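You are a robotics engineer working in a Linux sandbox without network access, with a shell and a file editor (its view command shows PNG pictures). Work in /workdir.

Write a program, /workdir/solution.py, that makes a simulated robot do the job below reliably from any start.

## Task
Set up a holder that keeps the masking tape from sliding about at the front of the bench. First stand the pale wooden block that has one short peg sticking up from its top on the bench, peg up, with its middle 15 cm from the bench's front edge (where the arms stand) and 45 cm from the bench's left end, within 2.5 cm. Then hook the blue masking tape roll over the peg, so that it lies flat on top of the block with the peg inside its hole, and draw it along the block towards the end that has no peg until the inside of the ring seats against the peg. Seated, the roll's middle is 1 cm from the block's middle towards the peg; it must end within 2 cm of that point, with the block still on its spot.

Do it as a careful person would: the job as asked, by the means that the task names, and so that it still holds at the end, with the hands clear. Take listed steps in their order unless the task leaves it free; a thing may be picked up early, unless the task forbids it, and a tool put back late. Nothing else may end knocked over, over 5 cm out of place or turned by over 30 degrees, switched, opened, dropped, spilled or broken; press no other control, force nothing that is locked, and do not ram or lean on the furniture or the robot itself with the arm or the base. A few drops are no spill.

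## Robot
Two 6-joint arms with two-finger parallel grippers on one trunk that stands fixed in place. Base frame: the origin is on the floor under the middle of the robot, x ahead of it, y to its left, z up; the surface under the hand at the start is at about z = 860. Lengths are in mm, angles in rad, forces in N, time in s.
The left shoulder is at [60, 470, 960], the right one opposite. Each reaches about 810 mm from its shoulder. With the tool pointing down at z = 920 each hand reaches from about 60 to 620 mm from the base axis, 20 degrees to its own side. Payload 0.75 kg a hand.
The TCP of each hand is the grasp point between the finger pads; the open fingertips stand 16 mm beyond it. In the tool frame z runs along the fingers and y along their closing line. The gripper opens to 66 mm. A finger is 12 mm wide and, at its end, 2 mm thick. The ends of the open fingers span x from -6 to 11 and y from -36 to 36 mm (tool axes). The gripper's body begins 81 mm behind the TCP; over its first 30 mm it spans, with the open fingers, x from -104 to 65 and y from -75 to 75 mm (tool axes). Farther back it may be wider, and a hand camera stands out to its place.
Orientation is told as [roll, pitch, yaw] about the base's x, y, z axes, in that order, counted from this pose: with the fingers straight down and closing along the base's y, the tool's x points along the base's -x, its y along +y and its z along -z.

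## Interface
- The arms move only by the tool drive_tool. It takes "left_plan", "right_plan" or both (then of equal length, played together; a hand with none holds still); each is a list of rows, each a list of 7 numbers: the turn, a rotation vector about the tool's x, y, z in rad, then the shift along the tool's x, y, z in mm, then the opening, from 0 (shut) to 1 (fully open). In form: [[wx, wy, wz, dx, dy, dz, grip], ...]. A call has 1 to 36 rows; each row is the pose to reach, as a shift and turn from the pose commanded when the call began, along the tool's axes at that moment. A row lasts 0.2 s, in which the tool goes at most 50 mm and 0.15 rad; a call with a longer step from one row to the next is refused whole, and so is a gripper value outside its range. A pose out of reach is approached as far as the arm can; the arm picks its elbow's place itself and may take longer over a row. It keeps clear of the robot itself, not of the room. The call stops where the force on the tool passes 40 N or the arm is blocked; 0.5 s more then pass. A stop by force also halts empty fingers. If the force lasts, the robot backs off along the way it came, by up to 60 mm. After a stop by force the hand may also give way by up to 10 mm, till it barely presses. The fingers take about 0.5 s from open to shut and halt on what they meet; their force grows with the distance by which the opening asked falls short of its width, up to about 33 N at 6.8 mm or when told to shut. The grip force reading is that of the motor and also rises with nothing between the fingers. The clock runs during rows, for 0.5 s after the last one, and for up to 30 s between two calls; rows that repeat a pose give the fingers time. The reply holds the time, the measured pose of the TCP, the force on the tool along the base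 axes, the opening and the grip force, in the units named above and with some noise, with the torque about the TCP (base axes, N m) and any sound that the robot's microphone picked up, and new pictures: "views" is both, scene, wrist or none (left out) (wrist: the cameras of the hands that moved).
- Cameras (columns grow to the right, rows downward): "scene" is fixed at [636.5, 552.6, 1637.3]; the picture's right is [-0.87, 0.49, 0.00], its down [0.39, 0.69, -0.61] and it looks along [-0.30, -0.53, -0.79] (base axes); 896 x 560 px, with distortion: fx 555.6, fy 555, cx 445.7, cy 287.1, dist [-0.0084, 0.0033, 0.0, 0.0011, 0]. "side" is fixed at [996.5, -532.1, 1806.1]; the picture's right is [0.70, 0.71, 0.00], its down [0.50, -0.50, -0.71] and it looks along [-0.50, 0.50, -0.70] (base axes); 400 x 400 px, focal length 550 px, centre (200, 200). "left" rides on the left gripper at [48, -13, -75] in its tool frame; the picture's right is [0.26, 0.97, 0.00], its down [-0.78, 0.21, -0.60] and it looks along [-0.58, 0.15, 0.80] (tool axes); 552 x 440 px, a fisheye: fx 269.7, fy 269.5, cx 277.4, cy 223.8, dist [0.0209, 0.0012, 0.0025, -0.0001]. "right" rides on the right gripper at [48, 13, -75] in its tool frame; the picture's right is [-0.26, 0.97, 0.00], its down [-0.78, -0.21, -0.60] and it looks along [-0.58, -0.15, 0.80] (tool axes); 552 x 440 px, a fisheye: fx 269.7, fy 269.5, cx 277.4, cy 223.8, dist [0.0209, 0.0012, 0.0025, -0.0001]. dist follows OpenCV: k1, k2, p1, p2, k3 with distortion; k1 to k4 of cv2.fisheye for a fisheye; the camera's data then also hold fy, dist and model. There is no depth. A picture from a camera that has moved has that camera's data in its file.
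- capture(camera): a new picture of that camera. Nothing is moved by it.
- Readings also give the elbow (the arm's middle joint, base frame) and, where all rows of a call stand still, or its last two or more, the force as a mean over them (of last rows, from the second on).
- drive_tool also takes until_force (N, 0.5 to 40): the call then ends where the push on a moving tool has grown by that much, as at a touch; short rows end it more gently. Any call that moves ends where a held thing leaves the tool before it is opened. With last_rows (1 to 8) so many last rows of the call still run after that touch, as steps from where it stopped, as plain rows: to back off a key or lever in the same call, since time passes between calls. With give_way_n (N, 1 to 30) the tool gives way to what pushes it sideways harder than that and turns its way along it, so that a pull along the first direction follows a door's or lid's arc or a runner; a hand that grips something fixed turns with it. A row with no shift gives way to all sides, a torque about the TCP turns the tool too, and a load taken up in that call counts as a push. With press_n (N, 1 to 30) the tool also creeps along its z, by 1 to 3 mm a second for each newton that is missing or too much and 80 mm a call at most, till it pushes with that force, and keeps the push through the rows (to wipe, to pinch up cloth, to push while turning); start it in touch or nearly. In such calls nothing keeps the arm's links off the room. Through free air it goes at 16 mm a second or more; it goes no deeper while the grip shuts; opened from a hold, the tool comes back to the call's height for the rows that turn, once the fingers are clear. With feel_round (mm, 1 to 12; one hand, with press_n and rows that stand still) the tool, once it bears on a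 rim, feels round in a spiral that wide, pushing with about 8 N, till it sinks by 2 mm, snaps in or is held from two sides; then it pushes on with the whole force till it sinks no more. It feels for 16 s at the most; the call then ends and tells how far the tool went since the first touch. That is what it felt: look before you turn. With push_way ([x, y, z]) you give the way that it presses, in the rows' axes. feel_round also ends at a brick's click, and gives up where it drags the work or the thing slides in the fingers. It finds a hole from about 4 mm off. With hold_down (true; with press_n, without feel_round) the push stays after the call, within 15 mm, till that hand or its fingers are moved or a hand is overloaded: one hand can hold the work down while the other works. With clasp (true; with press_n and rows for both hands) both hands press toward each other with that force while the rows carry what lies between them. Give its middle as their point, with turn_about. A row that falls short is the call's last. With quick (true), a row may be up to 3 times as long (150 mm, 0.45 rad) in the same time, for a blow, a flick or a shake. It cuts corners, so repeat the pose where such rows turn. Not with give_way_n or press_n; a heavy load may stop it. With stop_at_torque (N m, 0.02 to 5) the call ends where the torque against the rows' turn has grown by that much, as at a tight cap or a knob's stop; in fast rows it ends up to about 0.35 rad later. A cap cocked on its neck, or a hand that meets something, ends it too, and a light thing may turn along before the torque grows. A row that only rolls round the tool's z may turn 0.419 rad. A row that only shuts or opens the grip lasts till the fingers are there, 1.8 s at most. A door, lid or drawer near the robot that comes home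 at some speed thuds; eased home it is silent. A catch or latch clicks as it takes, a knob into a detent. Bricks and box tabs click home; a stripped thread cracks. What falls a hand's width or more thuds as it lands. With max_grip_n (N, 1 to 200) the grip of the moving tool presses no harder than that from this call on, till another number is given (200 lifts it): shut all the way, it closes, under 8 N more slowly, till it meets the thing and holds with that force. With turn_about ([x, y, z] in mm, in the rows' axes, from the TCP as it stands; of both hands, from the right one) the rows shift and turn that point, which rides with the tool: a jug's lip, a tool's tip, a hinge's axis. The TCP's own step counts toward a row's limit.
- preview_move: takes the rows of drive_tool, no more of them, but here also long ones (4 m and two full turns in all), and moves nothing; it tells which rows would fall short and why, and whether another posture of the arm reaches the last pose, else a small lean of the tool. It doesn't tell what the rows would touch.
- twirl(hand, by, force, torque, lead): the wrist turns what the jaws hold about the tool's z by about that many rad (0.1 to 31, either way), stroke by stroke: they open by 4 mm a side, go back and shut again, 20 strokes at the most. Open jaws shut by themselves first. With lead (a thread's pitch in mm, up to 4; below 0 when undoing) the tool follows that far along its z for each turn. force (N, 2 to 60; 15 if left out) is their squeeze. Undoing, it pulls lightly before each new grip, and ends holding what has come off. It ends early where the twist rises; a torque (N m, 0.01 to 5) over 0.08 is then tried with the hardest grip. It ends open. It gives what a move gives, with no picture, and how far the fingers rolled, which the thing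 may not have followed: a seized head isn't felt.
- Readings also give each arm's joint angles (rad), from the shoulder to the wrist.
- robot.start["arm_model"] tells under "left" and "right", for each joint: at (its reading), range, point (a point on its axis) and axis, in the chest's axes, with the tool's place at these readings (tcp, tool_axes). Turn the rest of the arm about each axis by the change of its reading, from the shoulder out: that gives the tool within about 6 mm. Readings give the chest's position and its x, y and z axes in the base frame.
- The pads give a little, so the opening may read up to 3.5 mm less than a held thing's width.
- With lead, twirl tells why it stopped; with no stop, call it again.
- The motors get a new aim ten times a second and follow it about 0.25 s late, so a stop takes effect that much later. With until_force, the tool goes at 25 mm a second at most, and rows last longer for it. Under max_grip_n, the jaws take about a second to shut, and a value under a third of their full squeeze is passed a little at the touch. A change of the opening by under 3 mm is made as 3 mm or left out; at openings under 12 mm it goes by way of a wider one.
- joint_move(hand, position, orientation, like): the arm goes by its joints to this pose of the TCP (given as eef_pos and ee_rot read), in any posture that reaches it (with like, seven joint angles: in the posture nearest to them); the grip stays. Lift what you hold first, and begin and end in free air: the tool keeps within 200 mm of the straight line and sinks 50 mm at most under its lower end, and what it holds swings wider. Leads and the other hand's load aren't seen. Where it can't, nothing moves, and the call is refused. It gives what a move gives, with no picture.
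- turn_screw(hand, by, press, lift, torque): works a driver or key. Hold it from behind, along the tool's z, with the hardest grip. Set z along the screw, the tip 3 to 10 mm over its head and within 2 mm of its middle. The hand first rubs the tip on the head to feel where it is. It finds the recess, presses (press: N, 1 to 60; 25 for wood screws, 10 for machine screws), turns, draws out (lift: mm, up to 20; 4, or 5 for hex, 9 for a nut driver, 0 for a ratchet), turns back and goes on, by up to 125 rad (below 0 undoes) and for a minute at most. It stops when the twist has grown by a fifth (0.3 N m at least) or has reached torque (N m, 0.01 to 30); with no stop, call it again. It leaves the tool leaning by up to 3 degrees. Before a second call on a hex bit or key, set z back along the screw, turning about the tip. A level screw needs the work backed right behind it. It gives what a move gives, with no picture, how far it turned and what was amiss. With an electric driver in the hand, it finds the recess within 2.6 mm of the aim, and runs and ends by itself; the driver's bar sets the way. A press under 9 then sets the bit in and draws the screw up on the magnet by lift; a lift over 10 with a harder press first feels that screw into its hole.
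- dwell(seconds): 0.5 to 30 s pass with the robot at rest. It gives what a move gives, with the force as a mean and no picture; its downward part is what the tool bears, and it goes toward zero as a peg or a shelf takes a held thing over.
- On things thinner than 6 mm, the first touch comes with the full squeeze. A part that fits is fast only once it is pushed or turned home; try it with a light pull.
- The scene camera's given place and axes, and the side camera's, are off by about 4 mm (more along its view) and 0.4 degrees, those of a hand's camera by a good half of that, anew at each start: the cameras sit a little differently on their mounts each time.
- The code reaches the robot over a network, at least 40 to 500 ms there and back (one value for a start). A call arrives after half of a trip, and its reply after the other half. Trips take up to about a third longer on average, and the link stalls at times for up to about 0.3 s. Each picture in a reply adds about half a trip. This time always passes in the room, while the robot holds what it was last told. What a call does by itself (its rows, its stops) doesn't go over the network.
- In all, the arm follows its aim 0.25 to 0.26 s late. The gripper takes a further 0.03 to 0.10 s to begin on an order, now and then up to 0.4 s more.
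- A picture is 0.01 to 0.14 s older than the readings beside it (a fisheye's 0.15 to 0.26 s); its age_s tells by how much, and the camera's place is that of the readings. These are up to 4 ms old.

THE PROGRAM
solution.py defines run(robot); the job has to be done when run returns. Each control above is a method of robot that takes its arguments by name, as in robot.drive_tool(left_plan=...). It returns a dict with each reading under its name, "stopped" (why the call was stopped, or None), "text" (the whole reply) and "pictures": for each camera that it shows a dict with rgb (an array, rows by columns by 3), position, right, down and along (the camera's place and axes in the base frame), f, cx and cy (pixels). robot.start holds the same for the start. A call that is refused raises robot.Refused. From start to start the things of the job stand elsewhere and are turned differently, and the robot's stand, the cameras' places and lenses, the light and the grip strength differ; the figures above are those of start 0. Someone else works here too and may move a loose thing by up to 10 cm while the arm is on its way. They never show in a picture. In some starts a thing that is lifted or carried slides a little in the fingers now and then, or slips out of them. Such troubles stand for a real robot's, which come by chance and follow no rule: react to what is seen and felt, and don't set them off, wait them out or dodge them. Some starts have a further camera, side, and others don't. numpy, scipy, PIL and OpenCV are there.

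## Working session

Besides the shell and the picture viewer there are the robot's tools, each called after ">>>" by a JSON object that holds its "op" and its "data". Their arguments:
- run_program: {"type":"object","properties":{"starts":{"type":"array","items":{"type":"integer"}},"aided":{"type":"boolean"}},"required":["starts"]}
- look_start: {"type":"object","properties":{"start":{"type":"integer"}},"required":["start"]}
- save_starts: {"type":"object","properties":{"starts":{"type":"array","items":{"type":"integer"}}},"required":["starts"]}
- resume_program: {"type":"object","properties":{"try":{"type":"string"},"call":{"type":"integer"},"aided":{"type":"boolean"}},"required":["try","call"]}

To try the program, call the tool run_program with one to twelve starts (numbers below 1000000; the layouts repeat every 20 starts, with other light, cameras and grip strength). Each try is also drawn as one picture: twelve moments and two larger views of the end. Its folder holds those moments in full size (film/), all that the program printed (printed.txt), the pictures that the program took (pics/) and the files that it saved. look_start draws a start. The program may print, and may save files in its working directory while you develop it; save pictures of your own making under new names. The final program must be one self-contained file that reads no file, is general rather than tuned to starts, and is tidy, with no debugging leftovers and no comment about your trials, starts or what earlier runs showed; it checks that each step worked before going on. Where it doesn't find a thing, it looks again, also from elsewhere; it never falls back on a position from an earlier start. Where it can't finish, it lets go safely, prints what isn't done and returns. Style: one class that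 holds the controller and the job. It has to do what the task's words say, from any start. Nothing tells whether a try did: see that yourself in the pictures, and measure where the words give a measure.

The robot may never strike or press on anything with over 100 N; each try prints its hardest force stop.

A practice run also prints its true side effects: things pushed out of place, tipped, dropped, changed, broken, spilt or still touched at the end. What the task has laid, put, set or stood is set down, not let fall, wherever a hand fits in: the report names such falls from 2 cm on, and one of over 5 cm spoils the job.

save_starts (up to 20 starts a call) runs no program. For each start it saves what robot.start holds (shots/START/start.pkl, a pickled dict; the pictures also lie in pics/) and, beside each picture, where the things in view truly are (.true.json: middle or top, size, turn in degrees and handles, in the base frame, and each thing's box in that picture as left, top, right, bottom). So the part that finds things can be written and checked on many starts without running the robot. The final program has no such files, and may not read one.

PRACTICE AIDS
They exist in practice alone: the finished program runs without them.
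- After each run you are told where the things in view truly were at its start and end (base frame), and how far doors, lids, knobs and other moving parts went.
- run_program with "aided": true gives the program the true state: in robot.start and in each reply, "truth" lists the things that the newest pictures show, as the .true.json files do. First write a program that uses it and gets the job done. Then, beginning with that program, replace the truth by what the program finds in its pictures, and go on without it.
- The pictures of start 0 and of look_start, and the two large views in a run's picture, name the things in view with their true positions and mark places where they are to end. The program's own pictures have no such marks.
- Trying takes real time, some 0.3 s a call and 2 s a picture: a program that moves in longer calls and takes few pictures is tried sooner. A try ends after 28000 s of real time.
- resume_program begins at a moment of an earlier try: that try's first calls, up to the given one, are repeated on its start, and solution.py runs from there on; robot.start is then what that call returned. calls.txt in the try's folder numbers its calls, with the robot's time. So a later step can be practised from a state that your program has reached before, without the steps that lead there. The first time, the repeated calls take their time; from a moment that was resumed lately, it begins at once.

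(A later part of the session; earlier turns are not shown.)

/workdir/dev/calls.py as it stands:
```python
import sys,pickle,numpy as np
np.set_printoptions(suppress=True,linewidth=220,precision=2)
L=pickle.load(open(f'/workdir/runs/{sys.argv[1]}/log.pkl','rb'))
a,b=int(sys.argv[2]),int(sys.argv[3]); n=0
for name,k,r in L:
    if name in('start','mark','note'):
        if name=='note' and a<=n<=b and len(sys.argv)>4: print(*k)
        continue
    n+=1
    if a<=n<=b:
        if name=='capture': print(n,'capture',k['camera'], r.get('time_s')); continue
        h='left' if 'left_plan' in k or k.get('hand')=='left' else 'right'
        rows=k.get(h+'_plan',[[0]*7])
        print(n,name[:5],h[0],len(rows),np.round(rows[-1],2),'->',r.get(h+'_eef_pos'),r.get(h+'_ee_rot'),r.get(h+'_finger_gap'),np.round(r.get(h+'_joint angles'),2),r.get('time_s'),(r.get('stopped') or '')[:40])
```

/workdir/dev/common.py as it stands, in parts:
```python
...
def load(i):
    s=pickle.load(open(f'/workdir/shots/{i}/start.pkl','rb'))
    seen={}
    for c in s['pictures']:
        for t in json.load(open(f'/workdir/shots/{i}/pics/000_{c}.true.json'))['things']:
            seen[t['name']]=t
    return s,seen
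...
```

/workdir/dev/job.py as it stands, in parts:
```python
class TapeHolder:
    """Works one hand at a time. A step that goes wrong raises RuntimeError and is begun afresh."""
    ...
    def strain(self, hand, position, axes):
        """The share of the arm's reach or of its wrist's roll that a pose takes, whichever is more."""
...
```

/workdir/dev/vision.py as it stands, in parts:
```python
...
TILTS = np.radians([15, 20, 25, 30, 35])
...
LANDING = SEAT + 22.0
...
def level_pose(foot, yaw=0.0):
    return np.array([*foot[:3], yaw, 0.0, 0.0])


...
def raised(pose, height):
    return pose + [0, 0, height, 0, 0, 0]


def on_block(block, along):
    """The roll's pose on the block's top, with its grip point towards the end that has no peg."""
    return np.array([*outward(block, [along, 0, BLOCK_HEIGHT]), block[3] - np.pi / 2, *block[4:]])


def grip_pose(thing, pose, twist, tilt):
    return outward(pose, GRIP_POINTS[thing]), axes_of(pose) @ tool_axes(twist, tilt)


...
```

View /tmp/b.png

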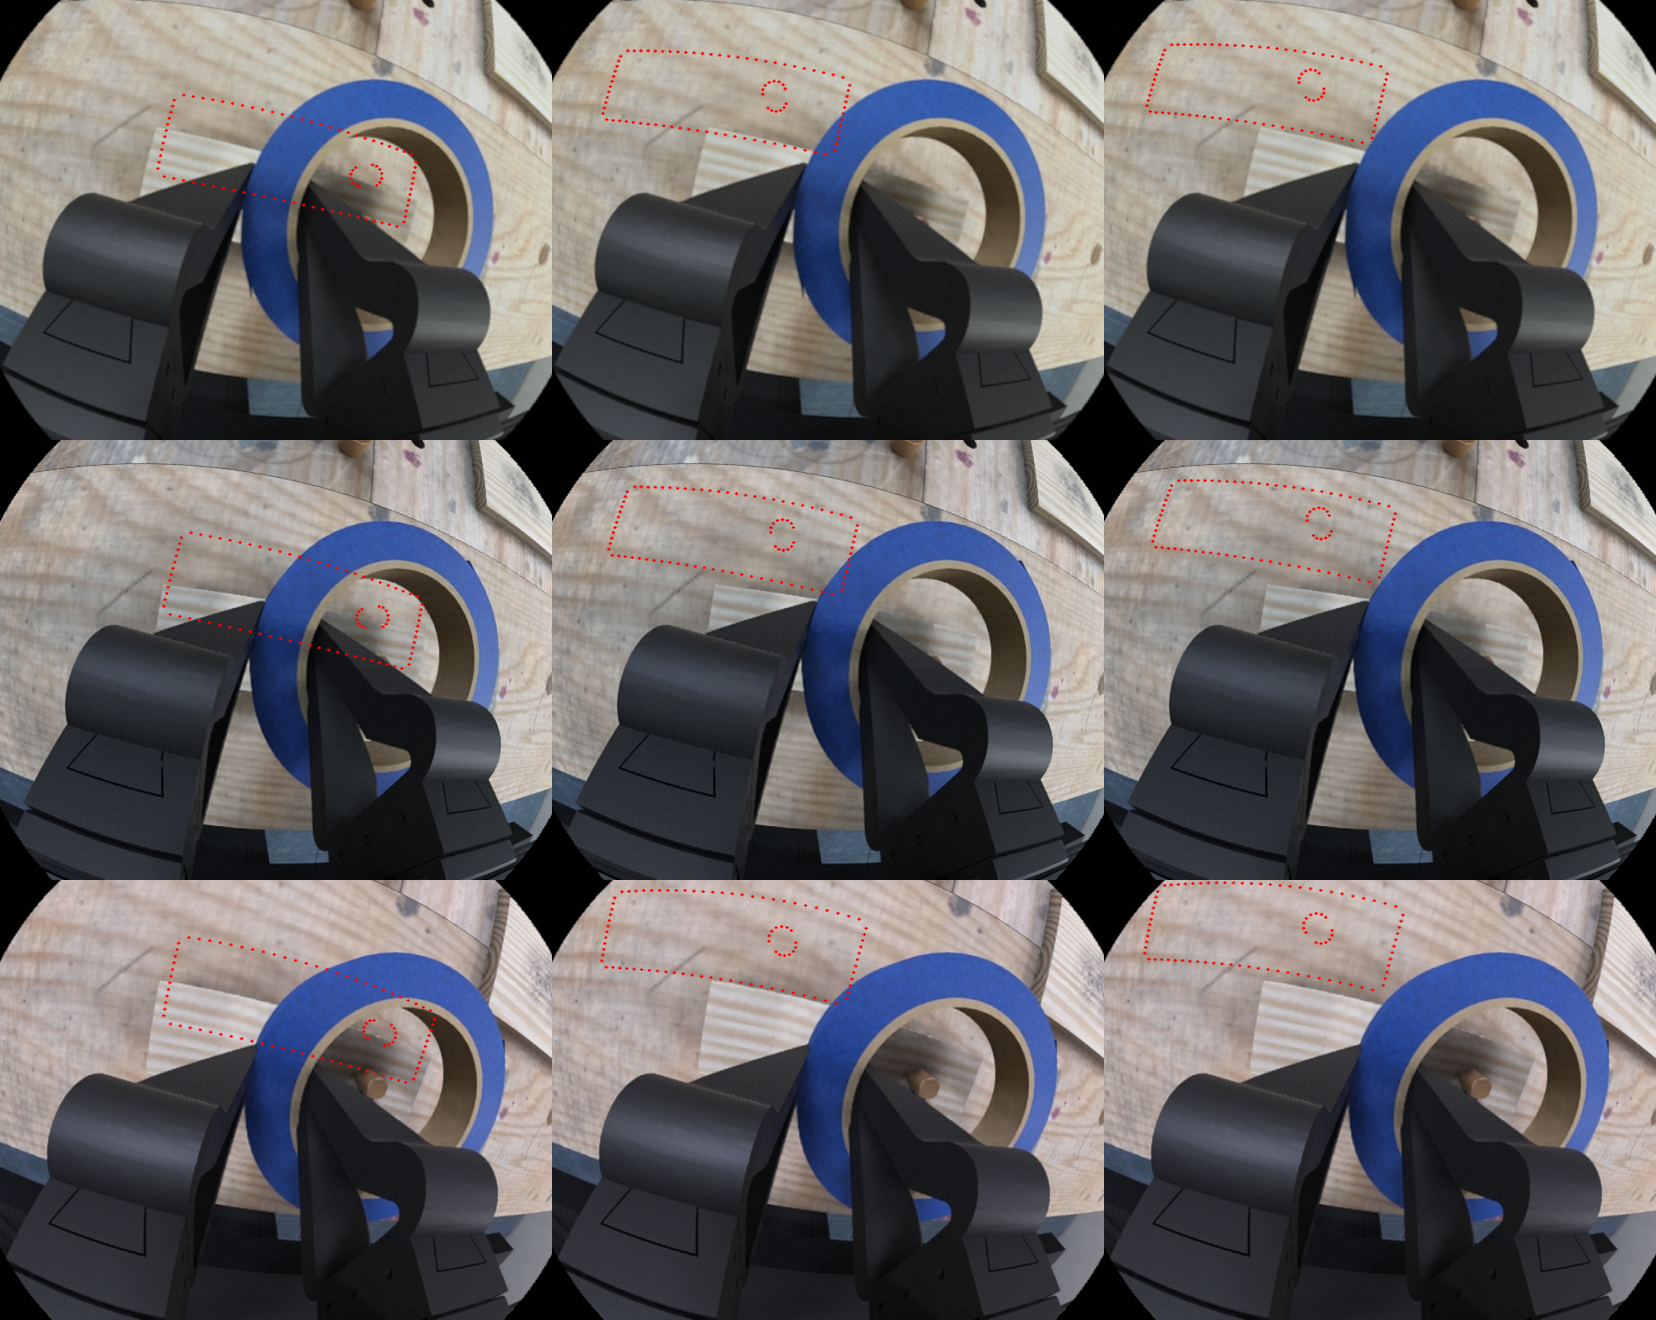

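```bash
cd /workdir/dev; cat vision.py job.py > /tmp/prog.py; cat > t8.py <<'EOF'
import sys; sys.path.insert(0,'/tmp')
from prog import *
from common import load
class R: pass
r=R(); r.start=load(25)[0]
T=TapeHolder(r)
for goal in ((470,0),(485,-10),(470,50),(420,0),(370,50)):
    b=level_pose([*goal,860],-np.pi/2)
    for name,off,dyaw in (('land',(0,0),0),('look',(-45,-80),0),('look',(-50,-60),0),('look-20',(-75,-55),-0.35),('look-30',(-85,-45),-0.5)):
        p=on_block(b,LANDING)+[*off,0,dyaw,0,0]
        print(goal,name,off,[round(T.strain('left',*grip_pose('roll',raised(p,45),0,t)),3) for t in TILTS])
m=r.start['arm_model']['left']; print(m)
EOF
python3 t8.py; grep -n "" ../runs/007_start8/printed.txt | sed -n 1,130p
```

```text
(470, 0) land (0, 0) [np.float64(1.04), np.float64(1.021), np.float64(1.002), np.float64(0.983), np.float64(0.965)]
(470, 0) look (-45, -80) [np.float64(1.106), np.float64(1.09), np.float64(1.074), np.float64(1.059), np.float64(1.044)]
(470, 0) look (-50, -60) [np.float64(1.074), np.float64(1.058), np.float64(1.042), np.float64(1.026), np.float64(1.011)]
(470, 0) look-20 (-75, -55) [np.float64(1.042), np.float64(1.018), np.float64(0.995), np.float64(0.972), np.float64(0.949)]
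(470, 0) look-30 (-85, -45) [np.float64(1.022), np.float64(0.996), np.float64(0.97), np.float64(0.944), np.float64(0.919)]
(485, -10) land (0, 0) [np.float64(1.068), np.float64(1.049), np.float64(1.029), np.float64(1.011), np.float64(0.992)]
(485, -10) look (-45, -80) [np.float64(1.132), np.float64(1.116), np.float64(1.1), np.float64(1.084), np.float64(1.069)]
(485, -10) look (-50, -60) [np.float64(1.101), np.float64(1.084), np.float64(1.068), np.float64(1.051), np.float64(1.036)]
(485, -10) look-20 (-75, -55) [np.float64(1.068), np.float64(1.044), np.float64(1.021), np.float64(0.997), np.float64(0.975)]
(485, -10) look-30 (-85, -45) [np.float64(1.049), np.float64(1.023), np.float64(0.996), np.float64(0.97), np.float64(0.945)]
(470, 50) land (0, 0) [np.float64(0.979), np.float64(0.959), np.float64(0.938), np.float64(0.918), np.float64(0.899)]
(470, 50) look (-45, -80) [np.float64(1.037), np.float64(1.02), np.float64(1.003), np.float64(0.987), np.float64(0.971)]
(470, 50) look (-50, -60) [np.float64(1.006), np.float64(0.989), np.float64(0.971), np.float64(0.955), np.float64(0.938)]
(470, 50) look-20 (-75, -55) [np.float64(0.975), np.float64(0.95), np.float64(0.926), np.float64(0.902), np.float64(0.878)]
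(470, 50) look-30 (-85, -45) [np.float64(0.956), np.float64(0.937), np.float64(0.932), np.float64(0.927), np.float64(0.921)]
(420, 0) land (0, 0) [np.float64(0.993), np.float64(0.975), np.float64(0.958), np.float64(0.941), np.float64(0.924)]
(420, 0) look (-45, -80) [np.float64(1.068), np.float64(1.053), np.float64(1.039), np.float64(1.025), np.float64(1.012)]
(420, 0) look (-50, -60) [np.float64(1.035), np.float64(1.021), np.float64(1.006), np.float64(0.992), np.float64(0.978)]
(420, 0) look-20 (-75, -55) [np.float64(1.003), np.float64(0.98), np.float64(0.958), np.float64(0.936), np.float64(0.915)]
(420, 0) look-30 (-85, -45) [np.float64(0.982), np.float64(0.957), np.float64(0.932), np.float64(0.908), np.float64(0.884)]
(370, 50) land (0, 0) [np.float64(0.883), np.float64(0.866), np.float64(0.849), np.float64(0.832), np.float64(0.816)]
(370, 50) look (-45, -80) [np.float64(0.961), np.float64(0.948), np.float64(0.934), np.float64(0.921), np.float64(0.909)]
(370, 50) look (-50, -60) [np.float64(0.929), np.float64(0.915), np.float64(0.902), np.float64(0.888), np.float64(0.876)]
(370, 50) look-20 (-75, -55) [np.float64(0.897), np.float64(0.875), np.float64(0.854), np.float64(0.833), np.float64(0.812)]
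(370, 50) look-30 (-85, -45) [np.float64(0.881), np.float64(0.874), np.float64(0.866), np.float64(0.858), np.float64(0.851)]
{'at': [1.06954, 0.39218, 0.0, 1.05872, -0.00035, 1.70379, 1.06762], 'range': [[-3.05433, 3.05433], [-1.81514, 1.22173], [0.0, 0.0], [0.03491, 3.10669], [-3.05433, 3.05433], [-1.8326, 2.19911], [-3.05433, 3.05433]], 'point': [[60.0, 470.0, -48.0], [60.0, 470.0, 0.0], [60.0, 470.0, 0.0], [141.6, 321.2, 254.5], [237.0, 147.0, 278.4], [284.7, 60.0, 290.3], [284.1, 61.2, 185.6]], 'axis': [[0.0, 0.0, -1.0], [0.8769, 0.4806, 0.0], [0.0, 0.0, 0.0], [0.8769, 0.4806, 0.0], [-0.4772, 0.8707, -0.1195], [0.8769, 0.4806, 0.0004], [0.0061, -0.0118, 0.9999]], 'slides': [False, False, False, False, False, False, False], 'tcp': [283.6, 62.3, 90.6], 'tool_axes': [[-1.0, 0.0009, 0.0053], [0.001, 0.9999, 0.0118], [-0.0053, 0.0118, -0.9999]]}
1:  # 3 scene rail [401, -224, 880] y-90.0 t0 tape [473, 152, 872] y85.0 t0
2:      roll vis 0.96 match 1.00 [479.3 157.8 859. ] [ 0.  -0.6  0.8]
3:> find_spot #3 right [479.63 157.93 860.     0.     0.     0.  ]
4:  # 4 scene rail [401, -224, 880] y-90.0 t0 tape [473, 152, 872] y85.0 t0
5:      roll vis 0.96 match 1.00 [479.9 158.1 860. ] [ 0. -0.  0.]
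6:      edge vis 1.00 match 1.00 [327.4  51.  860. ] [180.1   0.    0. ]
7:  # 5 side rail [401, -224, 880] y-90.0 t0 tape [473, 152, 872] y85.0 t0
8:      roll vis 1.00 match 1.00 [478.7 155.6 860. ] [-1.2  0.   0. ]
9:      edge vis 1.00 match 1.00 [455.5 453.9 860. ] [90.1 -0.   0. ]
10:< find_spot #5 [477.51   3.97 860.    -1.57   0.     0.  ] tcp [ 274.9 -396.2 1079.4] gap 66.0
11:  # 6 scene rail [401, -224, 880] y-90.0 t0 tape [473, 152, 872] y85.0 t0
12:      block vis 1.00 match 1.00 [ 408.3 -217.7  860. ] [-90.1  -0.    0. ]
13:> move_block #6 right [479.63 157.93 860.     0.     0.     0.  ]
14:> take #6 right block [ 408.28 -217.71  860.     -1.57    0.      0.  ] 0.0 0.44
15:  # 9 right rail [401, -224, 880] y-90.0 t0 tape [473, 152, 872] y85.0 t0
16:      block vis 1.00 match 1.00 [ 404.7 -233.   853.8] [-84.1  -3.2  -0.7]
17:  # 14 right rail [401, -224, 880] y-90.0 t0 tape [473, 152, 872] y85.0 t0
18:      block vis 1.00 match 0.98 [ 398.4 -224.5  854.7] [-83.2  -0.3   0.3]
19:  # 21 right rail [402, -224, 880] y-90.0 t0 tape [473, 152, 872] y85.0 t0
20:      block vis 0.83 match 0.46 [ 393.5 -226.5  850.2] [-85.2   5.    5.1]
21:< take #21 [-9.46 -6.3  -5.27  0.12  0.    0.  ] tcp [ 399.3 -224.1  883.4] gap 49.5
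22:> carry #21 right [464.59 -13.42 889.73  -1.45   0.     0.  ]
23:  # 24 right rail [402, -223, 916] y-90.0 t1 tape [473, 152, 872] y85.0 t0
24:      block vis 0.90 match 0.26 [ 385.3 -231.6  883.4] [-77.9  -1.    9.2]
25:  # 27 right rail [465, -12, 918] y-89.0 t2 tape [473, 152, 872] y85.0 t0
26:      block vis 0.84 match 0.13 [444.7 -12.8 890.7] [-53.3  -1.4   1.9]
27:> set_down #27 right [464.59 -13.42 854.73  -1.45   0.     0.  ]
28:< set_down #38 None tcp [468.3 -11.8 881.1] gap 49.5
29:  # 39 right rail [468, -11, 880] y-89.0 t0 tape [473, 152, 872] y85.0 t0
30:      block vis 0.77 match 0.27 [450.1 -19.5 852.8] [-104.    -2.1    2.4]
31:  # 46 scene rail [468, -11, 880] y-89.0 t0 tape [473, 152, 872] y85.0 t0
32:      roll vis 0.96 match 1.00 [479.4 157.8 859.3] [ 0.  -0.5  0.7]
33:  # 47 scene rail [468, -11, 880] y-89.0 t0 tape [473, 152, 872] y85.0 t0
34:      block vis 1.00 match 0.99 [475.3  -4.8 860. ] [-89.2  -0.    0. ]
35:> move_block #47 right [479.67 157.89 860.     0.     0.     0.  ]
36:> take #47 right block [475.28  -4.8  860.    -1.56   0.     0.  ] 0.0 0.52
37:  # 49 right rail [468, -11, 880] y-89.0 t0 tape [473, 152, 872] y85.0 t0
38:      block vis 1.00 match 1.00 [466.  -19.4 834.5] [-85.4  -2.1   0.4]
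39:  # 53 right rail [468, -11, 880] y-89.0 t0 tape [473, 152, 872] y85.0 t0
40:      block vis 1.00 match 0.82 [469.7  -7.3 853.8] [-83.5   1.9  -1.5]
41:  # 60 right rail [469, -11, 880] y-89.0 t0 tape [473, 152, 872] y85.0 t0
42:      block vis 0.79 match 0.62 [466.2 -10.  852.1] [-83.2   0.2   0.1]
43:< take #60 [-7.31 -4.67 -6.4   0.1   0.    0.  ] tcp [467.6  -9.5 880.9] gap 49.5
44:> carry #60 right [470.2   -0.7  888.6   -1.47   0.     0.  ]
45:  # 64 right rail [469, -9, 918] y-89.0 t1 tape [473, 152, 872] y85.0 t0
46:      block vis 0.74 match 0.39 [474.   -9.  897.5] [-81.4  -3.6  -8.5]
47:  # 68 right rail [469, -2, 912] y-90.0 t1 tape [473, 152, 872] y85.0 t0
48:      block vis 0.78 match 0.33 [462.4  22.4 883.8] [-176.4   -1.8   -1.4]
49:> set_down #68 right [470.2   -0.7  853.6   -1.47   0.     0.  ]
50:< set_down #78 None tcp [472.9   1.6 880.3] gap 49.5
51:  # 79 right rail [474, 0, 880] y-90.0 t0 tape [473, 152, 872] y85.0 t0
52:      block vis 0.78 match 0.53 [472.2   1.3 853.3] [-83.5  -1.3  -0.6]
53:  # 85 scene rail [474, 0, 880] y-90.0 t0 tape [473, 152, 872] y85.0 t0
54:      roll vis 0.96 match 1.00 [479.4 157.8 859.2] [ 0.  -0.6  0.7]
55:  # 86 scene rail [474, 0, 880] y-90.0 t0 tape [473, 152, 872] y85.0 t0
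56:      block vis 1.00 match 1.00 [480.7   6.  860. ] [-90.  -0.   0.]
57:> hook_roll #86 right [479.65 157.9  860.     0.     0.     0.  ]
58:> take #86 left roll [479.65 157.9  860.    -2.62   0.     0.  ] 0.0 0.52
59:  # 89 left rail [474, 0, 880] y-90.0 t0 tape [473, 152, 872] y85.0 t0
60:      roll vis 0.77 match 1.00 [486.5 159.4 859.8] [-150.     0.4   -1.3]
61:  # 91 left rail [474, 0, 880] y-90.0 t0 tape [473, 152, 872] y85.0 t0
62:      roll vis 0.75 match 1.00 [484.4 157.  860.4] [-150.2   -0.1   -0.3]
63:  # 98 left rail [474, 0, 880] y-90.0 t0 tape [478, 156, 873] y93.0 t1
64:      roll vis 0.48 match 1.00 [489.3 159.  862.1] [-150.3    0.3   -0.4]
65:< take #98 [ 4.33 -0.71  0.2  -0.    0.    0.  ] tcp [461.8 198.3 881.7] gap 17.6
66:> carry #98 left [484.88 -24.73 932.2   -3.15   0.     0.  ]
67:  # 101 left rail [474, 0, 880] y-90.0 t0 tape [478, 156, 945] y93.0 t2
68:      roll vis 0.48 match 1.00 [488.6 159.9 933. ] [-150.2    0.    -0.7]
69:  # 104 left rail [474, 0, 880] y-90.0 t0 tape [475, -27, 945] y63.0 t2
70:      roll vis 0.45 match 0.98 [484.9 -24.4 930.7] [179.8   0.   -0.3]
71:      block vis 0.40 match 0.53 [497.4  27.8 856.3] [-177.2   -0.5   -1. ]
72:Looking again, as the left hand did not get to [513.  34. 945.].
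73:> recover #112 left
74:> carry #112 left [483.98 157.19 932.2   -2.62   0.     0.  ]
75:  # 115 left rail [473, 1, 880] y-90.0 t0 tape [453, -16, 951] y19.0 t4
76:      roll vis 0.47 match 1.00 [457.9 -15.8 933.9] [135.5   1.7  -0.9]
77:> set_down #118 left [483.98 157.19 860.2   -2.62   0.     0.  ]
78:< set_down #129 None tcp [459.4 194.8 882.1] gap 17.4
79:  # 135 scene rail [473, 1, 880] y-90.0 t0 tape [475, 153, 872] y93.0 t0
80:      roll vis 0.93 match 1.00 [482.1 158.4 859.8] [-0.  -0.6  0.5]
81:  # 136 scene rail [473, 1, 880] y-90.0 t0 tape [475, 153, 872] y93.0 t0
82:      block vis 1.00 match 0.99 [480.    6.6 860. ] [-90.3  -0.    0. ]
83:> hook_roll #136 right [482.15 158.39 860.    -0.     0.     0.  ]
84:> take #136 left roll [482.15 158.39 860.    -2.62   0.     0.  ] 0.0 0.52
85:  # 141 left rail [473, 1, 880] y-90.0 t0 tape [475, 153, 872] y93.0 t0
86:      roll vis 0.72 match 1.00 [484.5 159.3 862.1] [-150.    -0.8   -0.3]
87:  # 148 left rail [473, 1, 880] y-90.0 t0 tape [475, 153, 872] y93.0 t0
88:      roll vis 0.74 match 0.97 [486.1 158.2 860.5] [-150.1    0.5    0.4]
89:  # 150 left rail [473, 1, 880] y-90.0 t0 tape [475, 153, 872] y93.0 t0
90:      roll vis 0.73 match 1.00 [486.1 157.7 860.1] [-150.1    0.4    0.1]
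91:  # 157 left rail [473, 1, 880] y-90.0 t0 tape [478, 155, 874] y96.0 t1
92:      roll vis 0.46 match 1.00 [488.8 158.6 862.1] [-150.2    0.2   -0.7]
93:< take #157 [ 4.1  -1.28  0.43 -0.    0.    0.  ] tcp [462.4 197.9 881.2] gap 16.9
94:> carry #157 left [483.87 -24.65 932.43  -3.15   0.     0.  ]
95:  # 160 left rail [473, 1, 880] y-90.0 t0 tape [476, 150, 945] y96.0 t2
96:      roll vis 0.48 match 1.00 [487.3 153.8 932.8] [-150.6   -0.1   -0.9]
97:  # 166 left rail [473, 1, 880] y-90.0 t0 tape [475, -25, 945] y66.0 t1
98:      roll vis 0.45 match 1.00 [484.8 -22.7 931.1] [179.6  -0.3  -0.4]
99:      block vis 0.38 match 0.64 [498.7  27.6 857.7] [-175.8    1.1   -1.3]
100:Looking again, as the left hand did not get to [513.  31. 946.].
101:> recover #174 left
102:> carry #174 left [486.25 157.11 932.43  -2.62   0.     0.  ]
103:  # 175 left rail [473, 1, 880] y-90.0 t0 tape [453, -16, 945] y22.0 t5
104:      roll vis 0.46 match 1.00 [457.8 -15.8 927.1] [134.8   0.6  -2.5]
105:> set_down #183 left [486.25 157.11 860.43  -2.62   0.     0.  ]
106:< set_down #194 None tcp [461.9 198.4 881.7] gap 16.6
107:  # 213 scene rail [473, 1, 880] y-90.0 t0 tape [477, 156, 872] y97.0 t0
108:      roll vis 0.91 match 1.00 [483.5 161.9 859. ] [-0.  -0.7  0.8]
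109:  # 214 scene rail [473, 1, 880] y-90.0 t0 tape [477, 156, 872] y97.0 t0
110:      block vis 1.00 match 0.99 [480.    6.7 860. ] [-90.4  -0.    0. ]
111:> hook_roll #214 right [483.86 162.05 860.    -0.     0.     0.  ]
112:> take #214 left roll [483.86 162.05 860.    -2.62   0.     0.  ] 0.0 0.52
113:Looking again, as the left hand did not get to [ 460.  203. 1003.].
114:> recover #222 left
115:  # 233 scene rail [473, 1, 880] y-90.0 t0 tape [477, 156, 872] y97.0 t0
116:      roll vis 0.91 match 1.00 [483.6 162.  859.2] [-0.  -0.6  0.7]
117:  # 234 scene rail [473, 1, 880] y-90.0 t0 tape [477, 156, 872] y97.0 t0
118:      block vis 1.00 match 0.99 [480.    6.7 860. ] [-90.3  -0.    0. ]
119:> hook_roll #234 right [483.88 162.07 860.    -0.     0.     0.  ]
120:> take #234 left roll [483.88 162.07 860.    -2.62   0.     0.  ] 0.0 0.52
121:Looking again, as the left hand did not get to [ 460.  203. 1003.].
122:> recover #242 left
123:  # 253 scene rail [473, 1, 880] y-90.0 t0 tape [477, 156, 872] y97.0 t0
124:      roll vis 0.91 match 1.00 [483.7 162.  859.4] [-0.  -0.7  0.6]
125:  # 254 scene rail [473, 1, 880] y-90.0 t0 tape [477, 156, 872] y97.0 t0
126:      block vis 1.00 match 0.99 [480.    6.7 860. ] [-90.3  -0.    0. ]
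127:> hook_roll #254 right [483.92 162.08 860.    -0.     0.     0.  ]
128:> take #254 left roll [483.92 162.08 860.    -2.62   0.     0.  ] 0.0 0.52
129:Looking again, as the left hand did not get to [ 460.  203. 1003.].
130:> recover #262 left
```

```bash
cd /workdir/dev; python3 calls.py 007_start8 166 232 | cut -c1-200; python3 calls.py 007_start8 47 53
```

```text
166 capture left None
167 drive l 13 [-0.68  0.04  1.32 26.36  0.23 19.88  0.  ] -> [494.3, 20.1, 950.0] [-0.07, 0.516, 2.349] 16.8 [ 0.83  0.65  0.    1.05 -0.11  0.93 -3.04] 173.5 
168 drive l 7 [ -0.34   0.01   0.66  -6.42 -21.4    2.16   0.  ] -> [494.5, 20.5, 949.7] [-0.071, 0.518, 2.348] 16.8 [ 0.83  0.65  0.    1.05 -0.11  0.92 -3.04] 174.3 
169 drive l 7 [ -0.34   0.01   0.66 -17.6  -12.62  -4.02   0.  ] -> [494.5, 21.5, 949.7] [-0.078, 0.52, 2.342] 16.8 [ 0.83  0.65  0.    1.06 -0.12  0.92 -3.04] 175.1 
170 drive l 7 [ -0.34   0.01   0.65 -20.73   1.54  -5.78   0.  ] -> [492.9, 21.1, 949.3] [-0.077, 0.52, 2.34] 16.8 [ 0.83  0.64  0.    1.07 -0.12  0.92 -3.04] 175.9 
171 drive l 7 [ -0.34   0.01   0.65 -16.05  16.15  -3.89   0.  ] -> [491.5, 19.7, 949.6] [-0.084, 0.52, 2.332] 16.8 [ 0.84  0.64  0.    1.07 -0.12  0.92 -3.04] 176.7 
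172 drive l 7 [-0.34  0.01  0.64 -2.46 24.64  3.47  0.  ] -> [489.4, 19.5, 948.5] [-0.091, 0.525, 2.321] 16.6 [ 0.84  0.64  0.    1.09 -0.13  0.9  -3.04] 177.4 
173 drive l 7 [-0.35  0.01  0.63 13.07 20.83 10.71  0.  ] -> [488.2, 18.3, 948.3] [-0.094, 0.525, 2.316] 16.6 [ 0.84  0.64  0.    1.09 -0.13  0.9  -3.04] 178.2 
174 drive l 6 [-0.35  0.01  0.63 22.99  4.44 16.09  0.  ] -> [487.6, 17.9, 949.1] [-0.107, 0.527, 2.302] 16.6 [ 0.85  0.64  0.    1.09 -0.14  0.9  -3.04] 179.0 
175 capture left None
176 drive l 11 [   0.61   -0.08   -1.16  -29.   -174.28  -31.97    0.  ] -> [579.5, 166.2, 997.9] [0.014, 0.525, -2.635] 16.6 [ 0.68  0.81  0.    0.6  -0.48  1.51 -1.98] 181.9 
177 drive l 7 [   0.04   -0.     -0.    -27.14 -122.95   31.51    0.  ] -> [514.1, 269.0, 941.0] [-0.056, 0.506, -2.641] 16.6 [ 0.6   0.4   0.    1.51 -0.54  1.11 -1.81] 183.9 
178 drive l 5 [ -0.02   0.01  -0.01 -75.48 -26.02 -44.11   0.  ] -> [427.1, 249.5, 945.0] [-0.028, 0.527, -2.627] 16.6 [ 0.77  0.21  0.    1.78 -0.59  1.09 -1.59] 185.5 
179 drive l 4 [ -0.    -0.01   0.   -34.23  50.19 -21.5    0.  ] -> [415.5, 188.1, 959.9] [-0.004, 0.536, -2.618] 16.6 [ 0.9   0.29  0.    1.61 -0.57  1.21 -1.52] 186.8 
180 drive l 3 [ 0.02 -0.02  0.01 17.09 40.66 16.34  0.  ] -> [454.6, 163.0, 953.8] [-0.026, 0.516, -2.637] 16.6 [ 0.86  0.45  0.    1.38 -0.54  1.27 -1.62] 188.0 
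181 drive l 2 [ 0.01  0.   -0.   30.1  -4.46 13.3   0.  ] -> [481.5, 184.6, 956.5] [-0.033, 0.518, -2.628] 16.6 [ 0.79  0.47  0.    1.34 -0.54  1.26 -1.69] 189.0 
182 drive l 2 [ -0.01   0.     0.     2.02 -22.59   4.76   0.  ] -> [475.0, 202.0, 937.9] [-0.061, 0.511, -2.651] 16.6 [ 0.77  0.44  0.    1.45 -0.55  1.2  -1.68] 190.0 
183 drive l 2 [ -0.02   0.01  -0.02  -4.18 -10.5  -17.89   0.  ] -> [459.6, 204.7, 952.7] [-0.028, 0.518, -2.628] 16.6 [ 0.79  0.37  0.    1.52 -0.55  1.2  -1.64] 190.9 
184 drive l 3 [ -0.     0.     0.   -15.33   3.96  15.41   0.  ] -> [457.8, 198.9, 947.7] [0.003, 0.531, -2.616] 16.6 [ 0.8   0.37  0.    1.54 -0.57  1.16 -1.6 ] 192.1 
185 drive l 3 [ 0.02 -0.01  0.01 -9.76  3.77 17.75  0.  ] -> [457.9, 197.4, 928.8] [-0.026, 0.524, -2.632] 16.6 [ 0.81  0.41  0.    1.54 -0.57  1.15 -1.59] 193.3 
186 drive l 3 [ 0.   -0.    0.   -8.24  3.73 18.28  0.  ] -> [462.2, 193.0, 910.0] [-0.017, 0.522, -2.628] 16.6 [ 0.8   0.44  0.    1.55 -0.58  1.1  -1.57] 194.4 
187 drive l 2 [ 0.01 -0.    0.   -2.86 -1.69 12.47  0.  ] -> [465.4, 196.6, 898.5] [-0.024, 0.515, -2.63] 16.6 [ 0.79  0.46  0.    1.55 -0.58  1.08 -1.57] 195.4 
188 drive l 1 [ 0.    0.01  0.   -4.81 -3.38  5.48  0.  ] -> [463.8, 199.9, 891.7] [-0.038, 0.517, -2.637] 16.6 [ 0.79  0.47  0.    1.57 -0.59  1.07 -1.56] 196.2 
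189 drive l 1 [-0.01  0.   -0.   -6.88 -0.75  3.65  0.  ] -> [460.4, 199.0, 885.6] [-0.03, 0.524, -2.628] 16.6 [ 0.8   0.47  0.    1.59 -0.6   1.05 -1.52] 196.9 
190 drive l 1 [ 0.    0.    0.   -1.16 -0.    2.77  0.  ] -> [459.8, 199.2, 882.1] [-0.03, 0.524, -2.628] 16.6 [ 0.8   0.48  0.    1.6  -0.61  1.04 -1.52] 197.7 
191 drive l 1 [ 0.    0.    0.   -1.16 -0.    2.77  0.  ] -> [460.3, 199.0, 881.8] [-0.028, 0.525, -2.63] 16.6 [ 0.8   0.48  0.    1.6  -0.61  1.04 -1.52] 198.5 
192 drive l 1 [ 0.    0.    0.   -1.16 -0.    2.77  0.  ] -> [460.8, 198.8, 881.7] [-0.024, 0.53, -2.63] 16.6 [ 0.8   0.48  0.    1.6  -0.61  1.03 -1.51] 199.2 
193 drive l 1 [ 0.    0.    0.   -1.16 -0.    2.77  0.  ] -> [462.1, 198.1, 881.7] [-0.019, 0.534, -2.63] 16.6 [ 0.8   0.48  0.    1.6  -0.62  1.03 -1.51] 200.0 
194 drive l 1 [ 0.    0.    0.    3.31  0.01 -7.94  0.  ] -> [461.9, 198.4, 881.7] [-0.019, 0.534, -2.628] 16.6 [ 0.8   0.48  0.    1.6  -0.62  1.03 -1.5 ] 200.8 
195 drive l 3 [0.  0.  0.  0.  0.  0.  0.7] -> [458.9, 199.2, 879.9] [-0.03, 0.531, -2.632] 45.6 [ 0.8   0.48  0.    1.61 -0.62  1.03 -1.5 ] 202.2 
196 drive l 7 [  0.     0.     0.    38.57   0.08 -92.37   0.7 ] -> [448.2, 193.1, 959.8] [-0.077, 0.522, -2.653] 45.6 [ 0.83  0.39  0.    1.46 -0.55  1.28 -1.64] 204.1 
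197 drive l 2 [ -0.04   0.01  -0.02  16.38   8.07 -15.04   0.7 ] -> [456.9, 184.6, 980.0] [-0.033, 0.529, -2.641] 45.6 [ 0.83  0.38  0.    1.4  -0.54  1.3  -1.67] 205.1 
198 drive l 1 [ 0.    0.   -0.01 13.33 -2.94  5.56  0.7 ] -> [466.8, 194.9, 984.1] [-0.03, 0.525, -2.626] 45.6 [ 0.8   0.38  0.    1.39 -0.54  1.3  -1.7 ] 205.9 
199 drive l 1 [-0.    0.01  0.01 -0.07 -9.03  4.01  0.7 ] -> [465.5, 201.1, 982.9] [-0.017, 0.53, -2.63] 45.6 [ 0.79  0.35  0.    1.44 -0.55  1.26 -1.69] 206.6 
200 drive l 1 [ 0.01  0.    0.   -4.69 -5.73  0.84  0.7 ] -> [461.3, 207.1, 979.6] [-0.028, 0.534, -2.625] 45.6 [ 0.79  0.34  0.    1.47 -0.55  1.26 -1.68] 207.4 
201 drive l 1 [-0.   -0.    0.01 -7.4   0.32 -3.66  0.7 ] -> [454.7, 203.1, 979.8] [-0.026, 0.534, -2.632] 45.6 [ 0.8   0.33  0.    1.48 -0.55  1.26 -1.66] 208.2 
202 drive l 1 [ 0.   -0.    0.   -2.08  5.26 -0.94  0.7 ] -> [453.5, 199.6, 983.6] [-0.023, 0.536, -2.63] 45.6 [ 0.81  0.33  0.    1.47 -0.55  1.27 -1.66] 208.9 
203 drive l 1 [ 0.01 -0.    0.   -0.19  5.13  3.99  0.7 ] -> [456.3, 195.2, 988.5] [-0.005, 0.534, -2.622] 45.6 [ 0.81  0.34  0.    1.44 -0.55  1.27 -1.67] 209.7 
204 drive l 16 [   0.45   -0.37   -1.78  159.24 -241.38  -37.41    1.  ] -> [441.6, 461.8, 1087.7] [0.0, 0.017, -0.808] 65.7 [ 0.03  0.09  0.    1.37 -0.01  1.7  -0.78] 213.5 
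205 drive l 5 [ -0.02  -0.03  -0.01 165.57 -75.31  15.54   1.  ] -> [273.6, 528.1, 1081.6] [0.033, -0.04, -0.789] 65.7 [-0.28 -0.48  0.    1.96  0.02  1.62 -1.07] 215.0 
206 drive l 3 [   0.01    0.03    0.01   -6.16 -127.35   12.98    1.  ] -> [190.7, 431.6, 1067.1] [0.031, -0.016, -0.793] 65.7 [ 0.32 -0.77  0.    2.17 -0.02  1.71 -0.48] 216.2 
207 drive l 2 [  0.01   0.     0.01 -81.89 -25.36 -10.19   1.  ] -> [220.1, 358.5, 1076.8] [0.03, -0.002, -0.801] 65.7 [ 0.64 -0.55  0.    2.02 -0.03  1.66 -0.17] 217.2 
208 drive l 2 [  0.01  -0.01  -0.   -45.56  45.64  -8.     1.  ] -> [284.7, 355.2, 1083.5] [0.022, -0.01, -0.804] 65.7 [ 0.49 -0.36  0.    1.86 -0.02  1.63 -0.32] 218.1 
209 drive l 2 [-0.   -0.   -0.   18.99 43.27 -1.46  1.  ] -> [303.4, 396.3, 1083.6] [0.019, -0.008, -0.805] 65.7 [ 0.3  -0.35  0.    1.85 -0.01  1.62 -0.5 ] 219.1 
210 drive l 1 [-0.   -0.   -0.   33.63  0.94  3.19  1.  ] -> [287.6, 418.3, 1081.2] [0.024, -0.016, -0.796] 65.7 [ 0.23 -0.43  0.    1.92 -0.01  1.62 -0.56] 219.9 
211 drive l 1 [  0.     0.     0.    15.95 -19.56   3.06   1.  ] -> [262.0, 419.6, 1079.6] [0.023, -0.014, -0.803] 65.7 [ 0.26 -0.51  0.    1.99 -0.01  1.64 -0.55] 220.6 
212 drive l 1 [ -0.     0.    -0.    -9.78 -18.71   1.65   1.  ] -> [254.5, 400.5, 1077.5] [0.023, -0.01, -0.803] 65.7 [ 0.36 -0.52  0.    2.   -0.02  1.64 -0.44] 221.4 
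213 capture scene None
214 capture scene None
215 drive l 16 [  -0.48    0.37    1.77 -222.38 -169.65   93.81    0.7 ] -> [286.9, 129.7, 981.8] [0.002, 0.56, -2.604] 45.6 [ 1.24  0.24  0.    1.62 -0.55  1.43 -1.24] 226.8 
216 drive l 7 [ -0.01  -0.01   0.01 121.48 140.67  36.5    0.7 ] -> [462.8, 60.9, 1020.1] [0.012, 0.553, -2.623] 45.6 [ 0.98  0.85  0.    0.47 -0.56  1.74 -1.77] 228.9 
217 drive l 5 [  0.01  -0.    -0.01 115.28 -50.9   67.39   0.7 ] -> [556.7, 174.2, 996.3] [-0.046, 0.527, -2.634] 45.6 [ 0.71  0.73  0.    0.76 -0.51  1.51 -1.92] 230.5 
218 drive l 4 [  -0.04    0.02   -0.02   -0.43 -100.13  -10.76    0.7 ] -> [503.8, 254.6, 1011.6] [0.021, 0.546, -2.615] 45.6 [ 0.64  0.29  0.    1.44 -0.53  1.21 -1.84] 231.8 
219 drive l 3 [  0.01   0.    -0.   -60.3  -24.44 -20.37   0.7 ] -> [439.1, 249.4, 998.8] [0.015, 0.558, -2.608] 45.6 [ 0.76  0.16  0.    1.68 -0.58  1.18 -1.66] 233.0 
220 drive l 2 [  0.01  -0.01   0.01 -32.9   35.44 -17.53   0.7 ] -> [419.0, 203.0, 1009.2] [0.032, 0.56, -2.606] 45.6 [ 0.87  0.2   0.    1.58 -0.57  1.27 -1.59] 234.2 
221 drive l 2 [ 0.02 -0.01  0.01  8.67 38.77 13.09  0.7 ] -> [450.1, 174.0, 1003.2] [0.007, 0.555, -2.611] 45.6 [ 0.86  0.36  0.    1.36 -0.56  1.34 -1.64] 235.2 
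222 drive l 2 [-0.   -0.01  0.   27.84  0.34 12.53  0.7 ] -> [477.7, 186.9, 1007.3] [0.002, 0.545, -2.615] 45.6 [ 0.8   0.4   0.    1.3  -0.54  1.34 -1.72] 236.4 
223 drive l 3 [0. 0. 0. 0. 0. 0. 1.] -> [478.6, 187.0, 1007.3] [0.003, 0.543, -2.618] 65.7 [ 0.79  0.4   0.    1.29 -0.54  1.34 -1.73] 237.8 
224 drive l 16 [   0.47   -0.37   -1.77  153.92 -264.6   -21.55    1.  ] -> [452.7, 476.6, 1089.2] [-0.004, 0.01, -0.806] 65.7 [-0.01  0.13  0.    1.31 -0.    1.71 -0.82] 241.5 
225 drive l 5 [ -0.03  -0.02  -0.01 175.36 -90.81  18.25   1.  ] -> [267.9, 543.0, 1080.3] [0.038, -0.038, -0.793] 65.7 [-0.36 -0.49  0.    1.97  0.02  1.61 -1.15] 243.1 
226 drive l 4 [   0.01    0.03    0.01  -13.43 -141.82   12.71    1.  ] -> [176.0, 433.0, 1065.1] [0.032, -0.017, -0.791] 65.7 [ 0.35 -0.82  0.    2.2  -0.02  1.73 -0.45] 244.5 
227 drive l 3 [  0.01   0.01   0.01 -96.61 -25.77 -12.23   1.  ] -> [217.8, 348.4, 1073.0] [0.029, -0.002, -0.807] 65.7 [ 0.69 -0.53  0.    2.02 -0.03  1.65 -0.12] 245.6 
228 drive l 2 [  0.01  -0.01  -0.01 -46.79  55.45 -13.15   1.  ] -> [290.2, 349.1, 1088.2] [0.023, -0.009, -0.799] 65.7 [ 0.5  -0.33  0.    1.82 -0.02  1.64 -0.3 ] 246.6 
229 drive l 2 [-0.   -0.    0.   24.82 49.44  2.51  1.  ] -> [312.5, 398.3, 1088.4] [0.021, -0.012, -0.801] 65.7 [ 0.29 -0.33  0.    1.82 -0.01  1.63 -0.52] 247.6 
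230 drive l 1 [-0.    0.   -0.   42.54 -1.31  8.25  1.  ] -> [282.5, 427.5, 1076.5] [0.016, -0.007, -0.801] 65.7 [ 0.2  -0.45  0.    1.95 -0.01  1.62 -0.6 ] 248.3 
231 drive l 1 [ -0.01  -0.    -0.     9.9  -28.75  -0.43   1.  ] -> [255.9, 413.8, 1075.9] [0.03, -0.016, -0.798] 65.7 [ 0.3  -0.53  0.    2.01 -0.02  1.63 -0.5 ] 249.1 
232 drive l 1 [  0.01   0.     0.   -15.33 -12.81  -2.64   1.  ] -> [251.3, 396.0, 1079.1] [0.026, -0.018, -0.8] 65.7 [ 0.39 -0.52  0.    2.   -0.02  1.64 -0.41] 249.9 
47 capture scene None
48 drive r 20 [  -0.61    0.25    2.29 -433.35  132.14   46.92    1.  ] -> [471.6, -6.7, 1012.0] [0.009, 0.445, -1.538] 66.0 [0.74 0.93 0.   0.29 0.33 1.61 2.34] 54.7 
49 capture right None
50 drive r 4 [  0.04  -0.02  -0.04 -44.68  -4.99  78.15   1.  ] -> [468.3, -11.9, 927.6] [0.0, 0.431, -1.492] 65.9 [0.74 0.82 0.   0.8  0.35 1.27 2.17] 56.4 
51 drive r 1 [ 0.01 -0.    0.   -3.23 -1.16  4.5   1.  ] -> [467.3, -13.0, 918.4] [-0.011, 0.424, -1.492] 66.0 [0.74 0.82 0.   0.82 0.36 1.26 2.16] 57.4 
52 drive r 1 [-0.    0.    0.    1.54 -0.2  -3.44  1.  ] -> [467.6, -13.1, 919.6] [-0.011, 0.42, -1.492] 66.0 [0.74 0.83 0.   0.8  0.35 1.27 2.16] 58.2 
53 capture right None
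```

```bash
cd /workdir/dev; python3 - <<'EOF'
import pickle
L=pickle.load(open('/workdir/runs/007_start8/log.pkl','rb'))
n=0
for name,k,r in L:
    if name in('start','mark','note'): continue
    n+=1
    if n in (48,49,167,168): print(n,[k for k in r.keys()] if n in(49,167) else '',r['stopped'],'\n'.join(l for l in r['text'].split('\n') if not l.startswith(('left_','right_','chest')))[:900])
    if n==49: print({k:v for k,v in r['pictures']['right'].items() if k!='rgb'})
EOF
cat lag.py | head -40
```

```text
48  None time_s: 54.7
right hand out of reach, approached as far as the arm can: row 20 (row 20: the arm is stretched; short by 4.0 mm and 0.017 rad)
right joints allow a turn about the tool's z of: [0.698, -5.411]
49 ['stopped', 'text', 'taken', 'truth', 'pictures'] None taken
{'position': array([ 485.1,    4.5, 1099. ]), 'right': array([ 0.9739, -0.2015, -0.1043]), 'down': array([-0.1769, -0.9623,  0.2068]), 'along': array([-0.1421, -0.183 , -0.9728]), 'f': 269.7, 'cx': 277.4, 'cy': 223.8, 'fy': 269.5, 'dist': array([ 0.0209,  0.0012,  0.0025, -0.0001]), 'model': 'fisheye', 'age_s': 0.212}
167 ['stopped', 'text', 'time_s', 'left_eef_pos', 'left_ee_rot', 'left_wrist_force', 'left_ft_torque', 'left_finger_gap', 'left_finger_force', 'left_joint angles', 'left_elbow', 'left hand out of reach, approached as far as the arm can', 'right_eef_pos', 'right_ee_rot', 'right_wrist_force', 'right_ft_torque', 'right_finger_gap', 'right_finger_force', 'right_joint angles', 'right_elbow', "left joints allow a turn about the tool's z of", 'chest position', 'chest axes', 'truth', 'pictures'] None time_s: 173.5
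left hand out of reach, approached as far as the arm can: row 8 (row 8: joint 6 at its end (1 is at the shoulder); short by 5.0 mm and 0.157 rad)
left joints allow a turn about the tool's z of: [0.0, -6.109]
168  None time_s: 174.3
left hand out of reach, approached as far as the arm can: row 1 (row 1: joint 6 at its end (1 is at the shoulder); short by 4.0 mm and 0.105 rad)
left joints allow a turn about the tool's z of: [0.0, -6.109]
import pickle,numpy as np,sys
from scipy.spatial.transform import Rotation as Rot
from scipy.optimize import least_squares
np.set_printoptions(precision=1,suppress=True,linewidth=200)
DOWN=np.diag([-1.,1.,-1.])
def tool(yaw,tilt=0.):
    return Rot.from_euler('z',yaw).as_matrix()@Rot.from_euler('y',-tilt).as_matrix()@DOWN
L=pickle.load(open('runs/002_start0/log.pkl','rb'))
am=L[0][1]['arm_model']
def fk(h,q):
    m=am[h]; p=np.array(m['tcp']); R=np.array(m['tool_axes']).T
    for j in range(6,-1,-1):
        Q=Rot.from_rotvec(np.array(m['axis'][j])*(q[j]-m['at'][j])).as_matrix(); c=np.array(m['point'][j])
        p=c+Q@(p-c); R=Q@R
    return p+[0,0,960],R
def ik(h,p,R,q0):
    def f(q):
        a,B=fk(h,q); return np.r_[a-p,200*Rot.from_matrix(B@R.T).as_rotvec(),q[2]]
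    return least_squares(f,q0).x
def pose(r,h): return np.array(r[h+'_eef_pos']),Rot.from_euler('xyz',r[h+'_ee_rot']).as_matrix()@DOWN
cmd={h:pose(L[0][1],h) for h in('left','right')}
b=np.array([456,-132,880.]); t=np.array([570,314,872.])
for (t0,r0),(tag,r) in zip(L,L[1:]):
    s=tag.rstrip('ab')
    if s[0]=='p': h='right';p=np.array([300,-350,1080.]);R=tool(0)
    else:
        yaw,tilt,back=map(float,s[1:].split('_')); R=tool(np.radians(yaw),np.radians(tilt))
        h='right' if s[0]=='B' else 'left'
        p=(b+[0,0,5] if h=='right' else t+([0,47,8] if yaw==0 else [-47,0,8]))-R[:,2]*back
    p0,R0=pose(r0,h); pc,Rc=cmd[h]
    cmd[h]=(pc+Rc@R0.T@(p-p0),Rc@R0.T@R)
    q=np.array(r[h+'_joint angles']); qc=ik(h,*cmd[h],q); qm=ik(h,*pose(r,h),q)
    k=[0,1,3,4,5,6]
    print(f'{tag:14s}','cmd-meas',cmd[h][0]-pose(r,h)[0],'mrad',np.round((qc-qm)[k]*1e3),'dq',np.round((q-r0[h+'_joint angles'])[k]*1e3), 'fkerr',np.round(np.linalg.norm(fk(h,q)[0]-pose(r,h)[0]),1))
```

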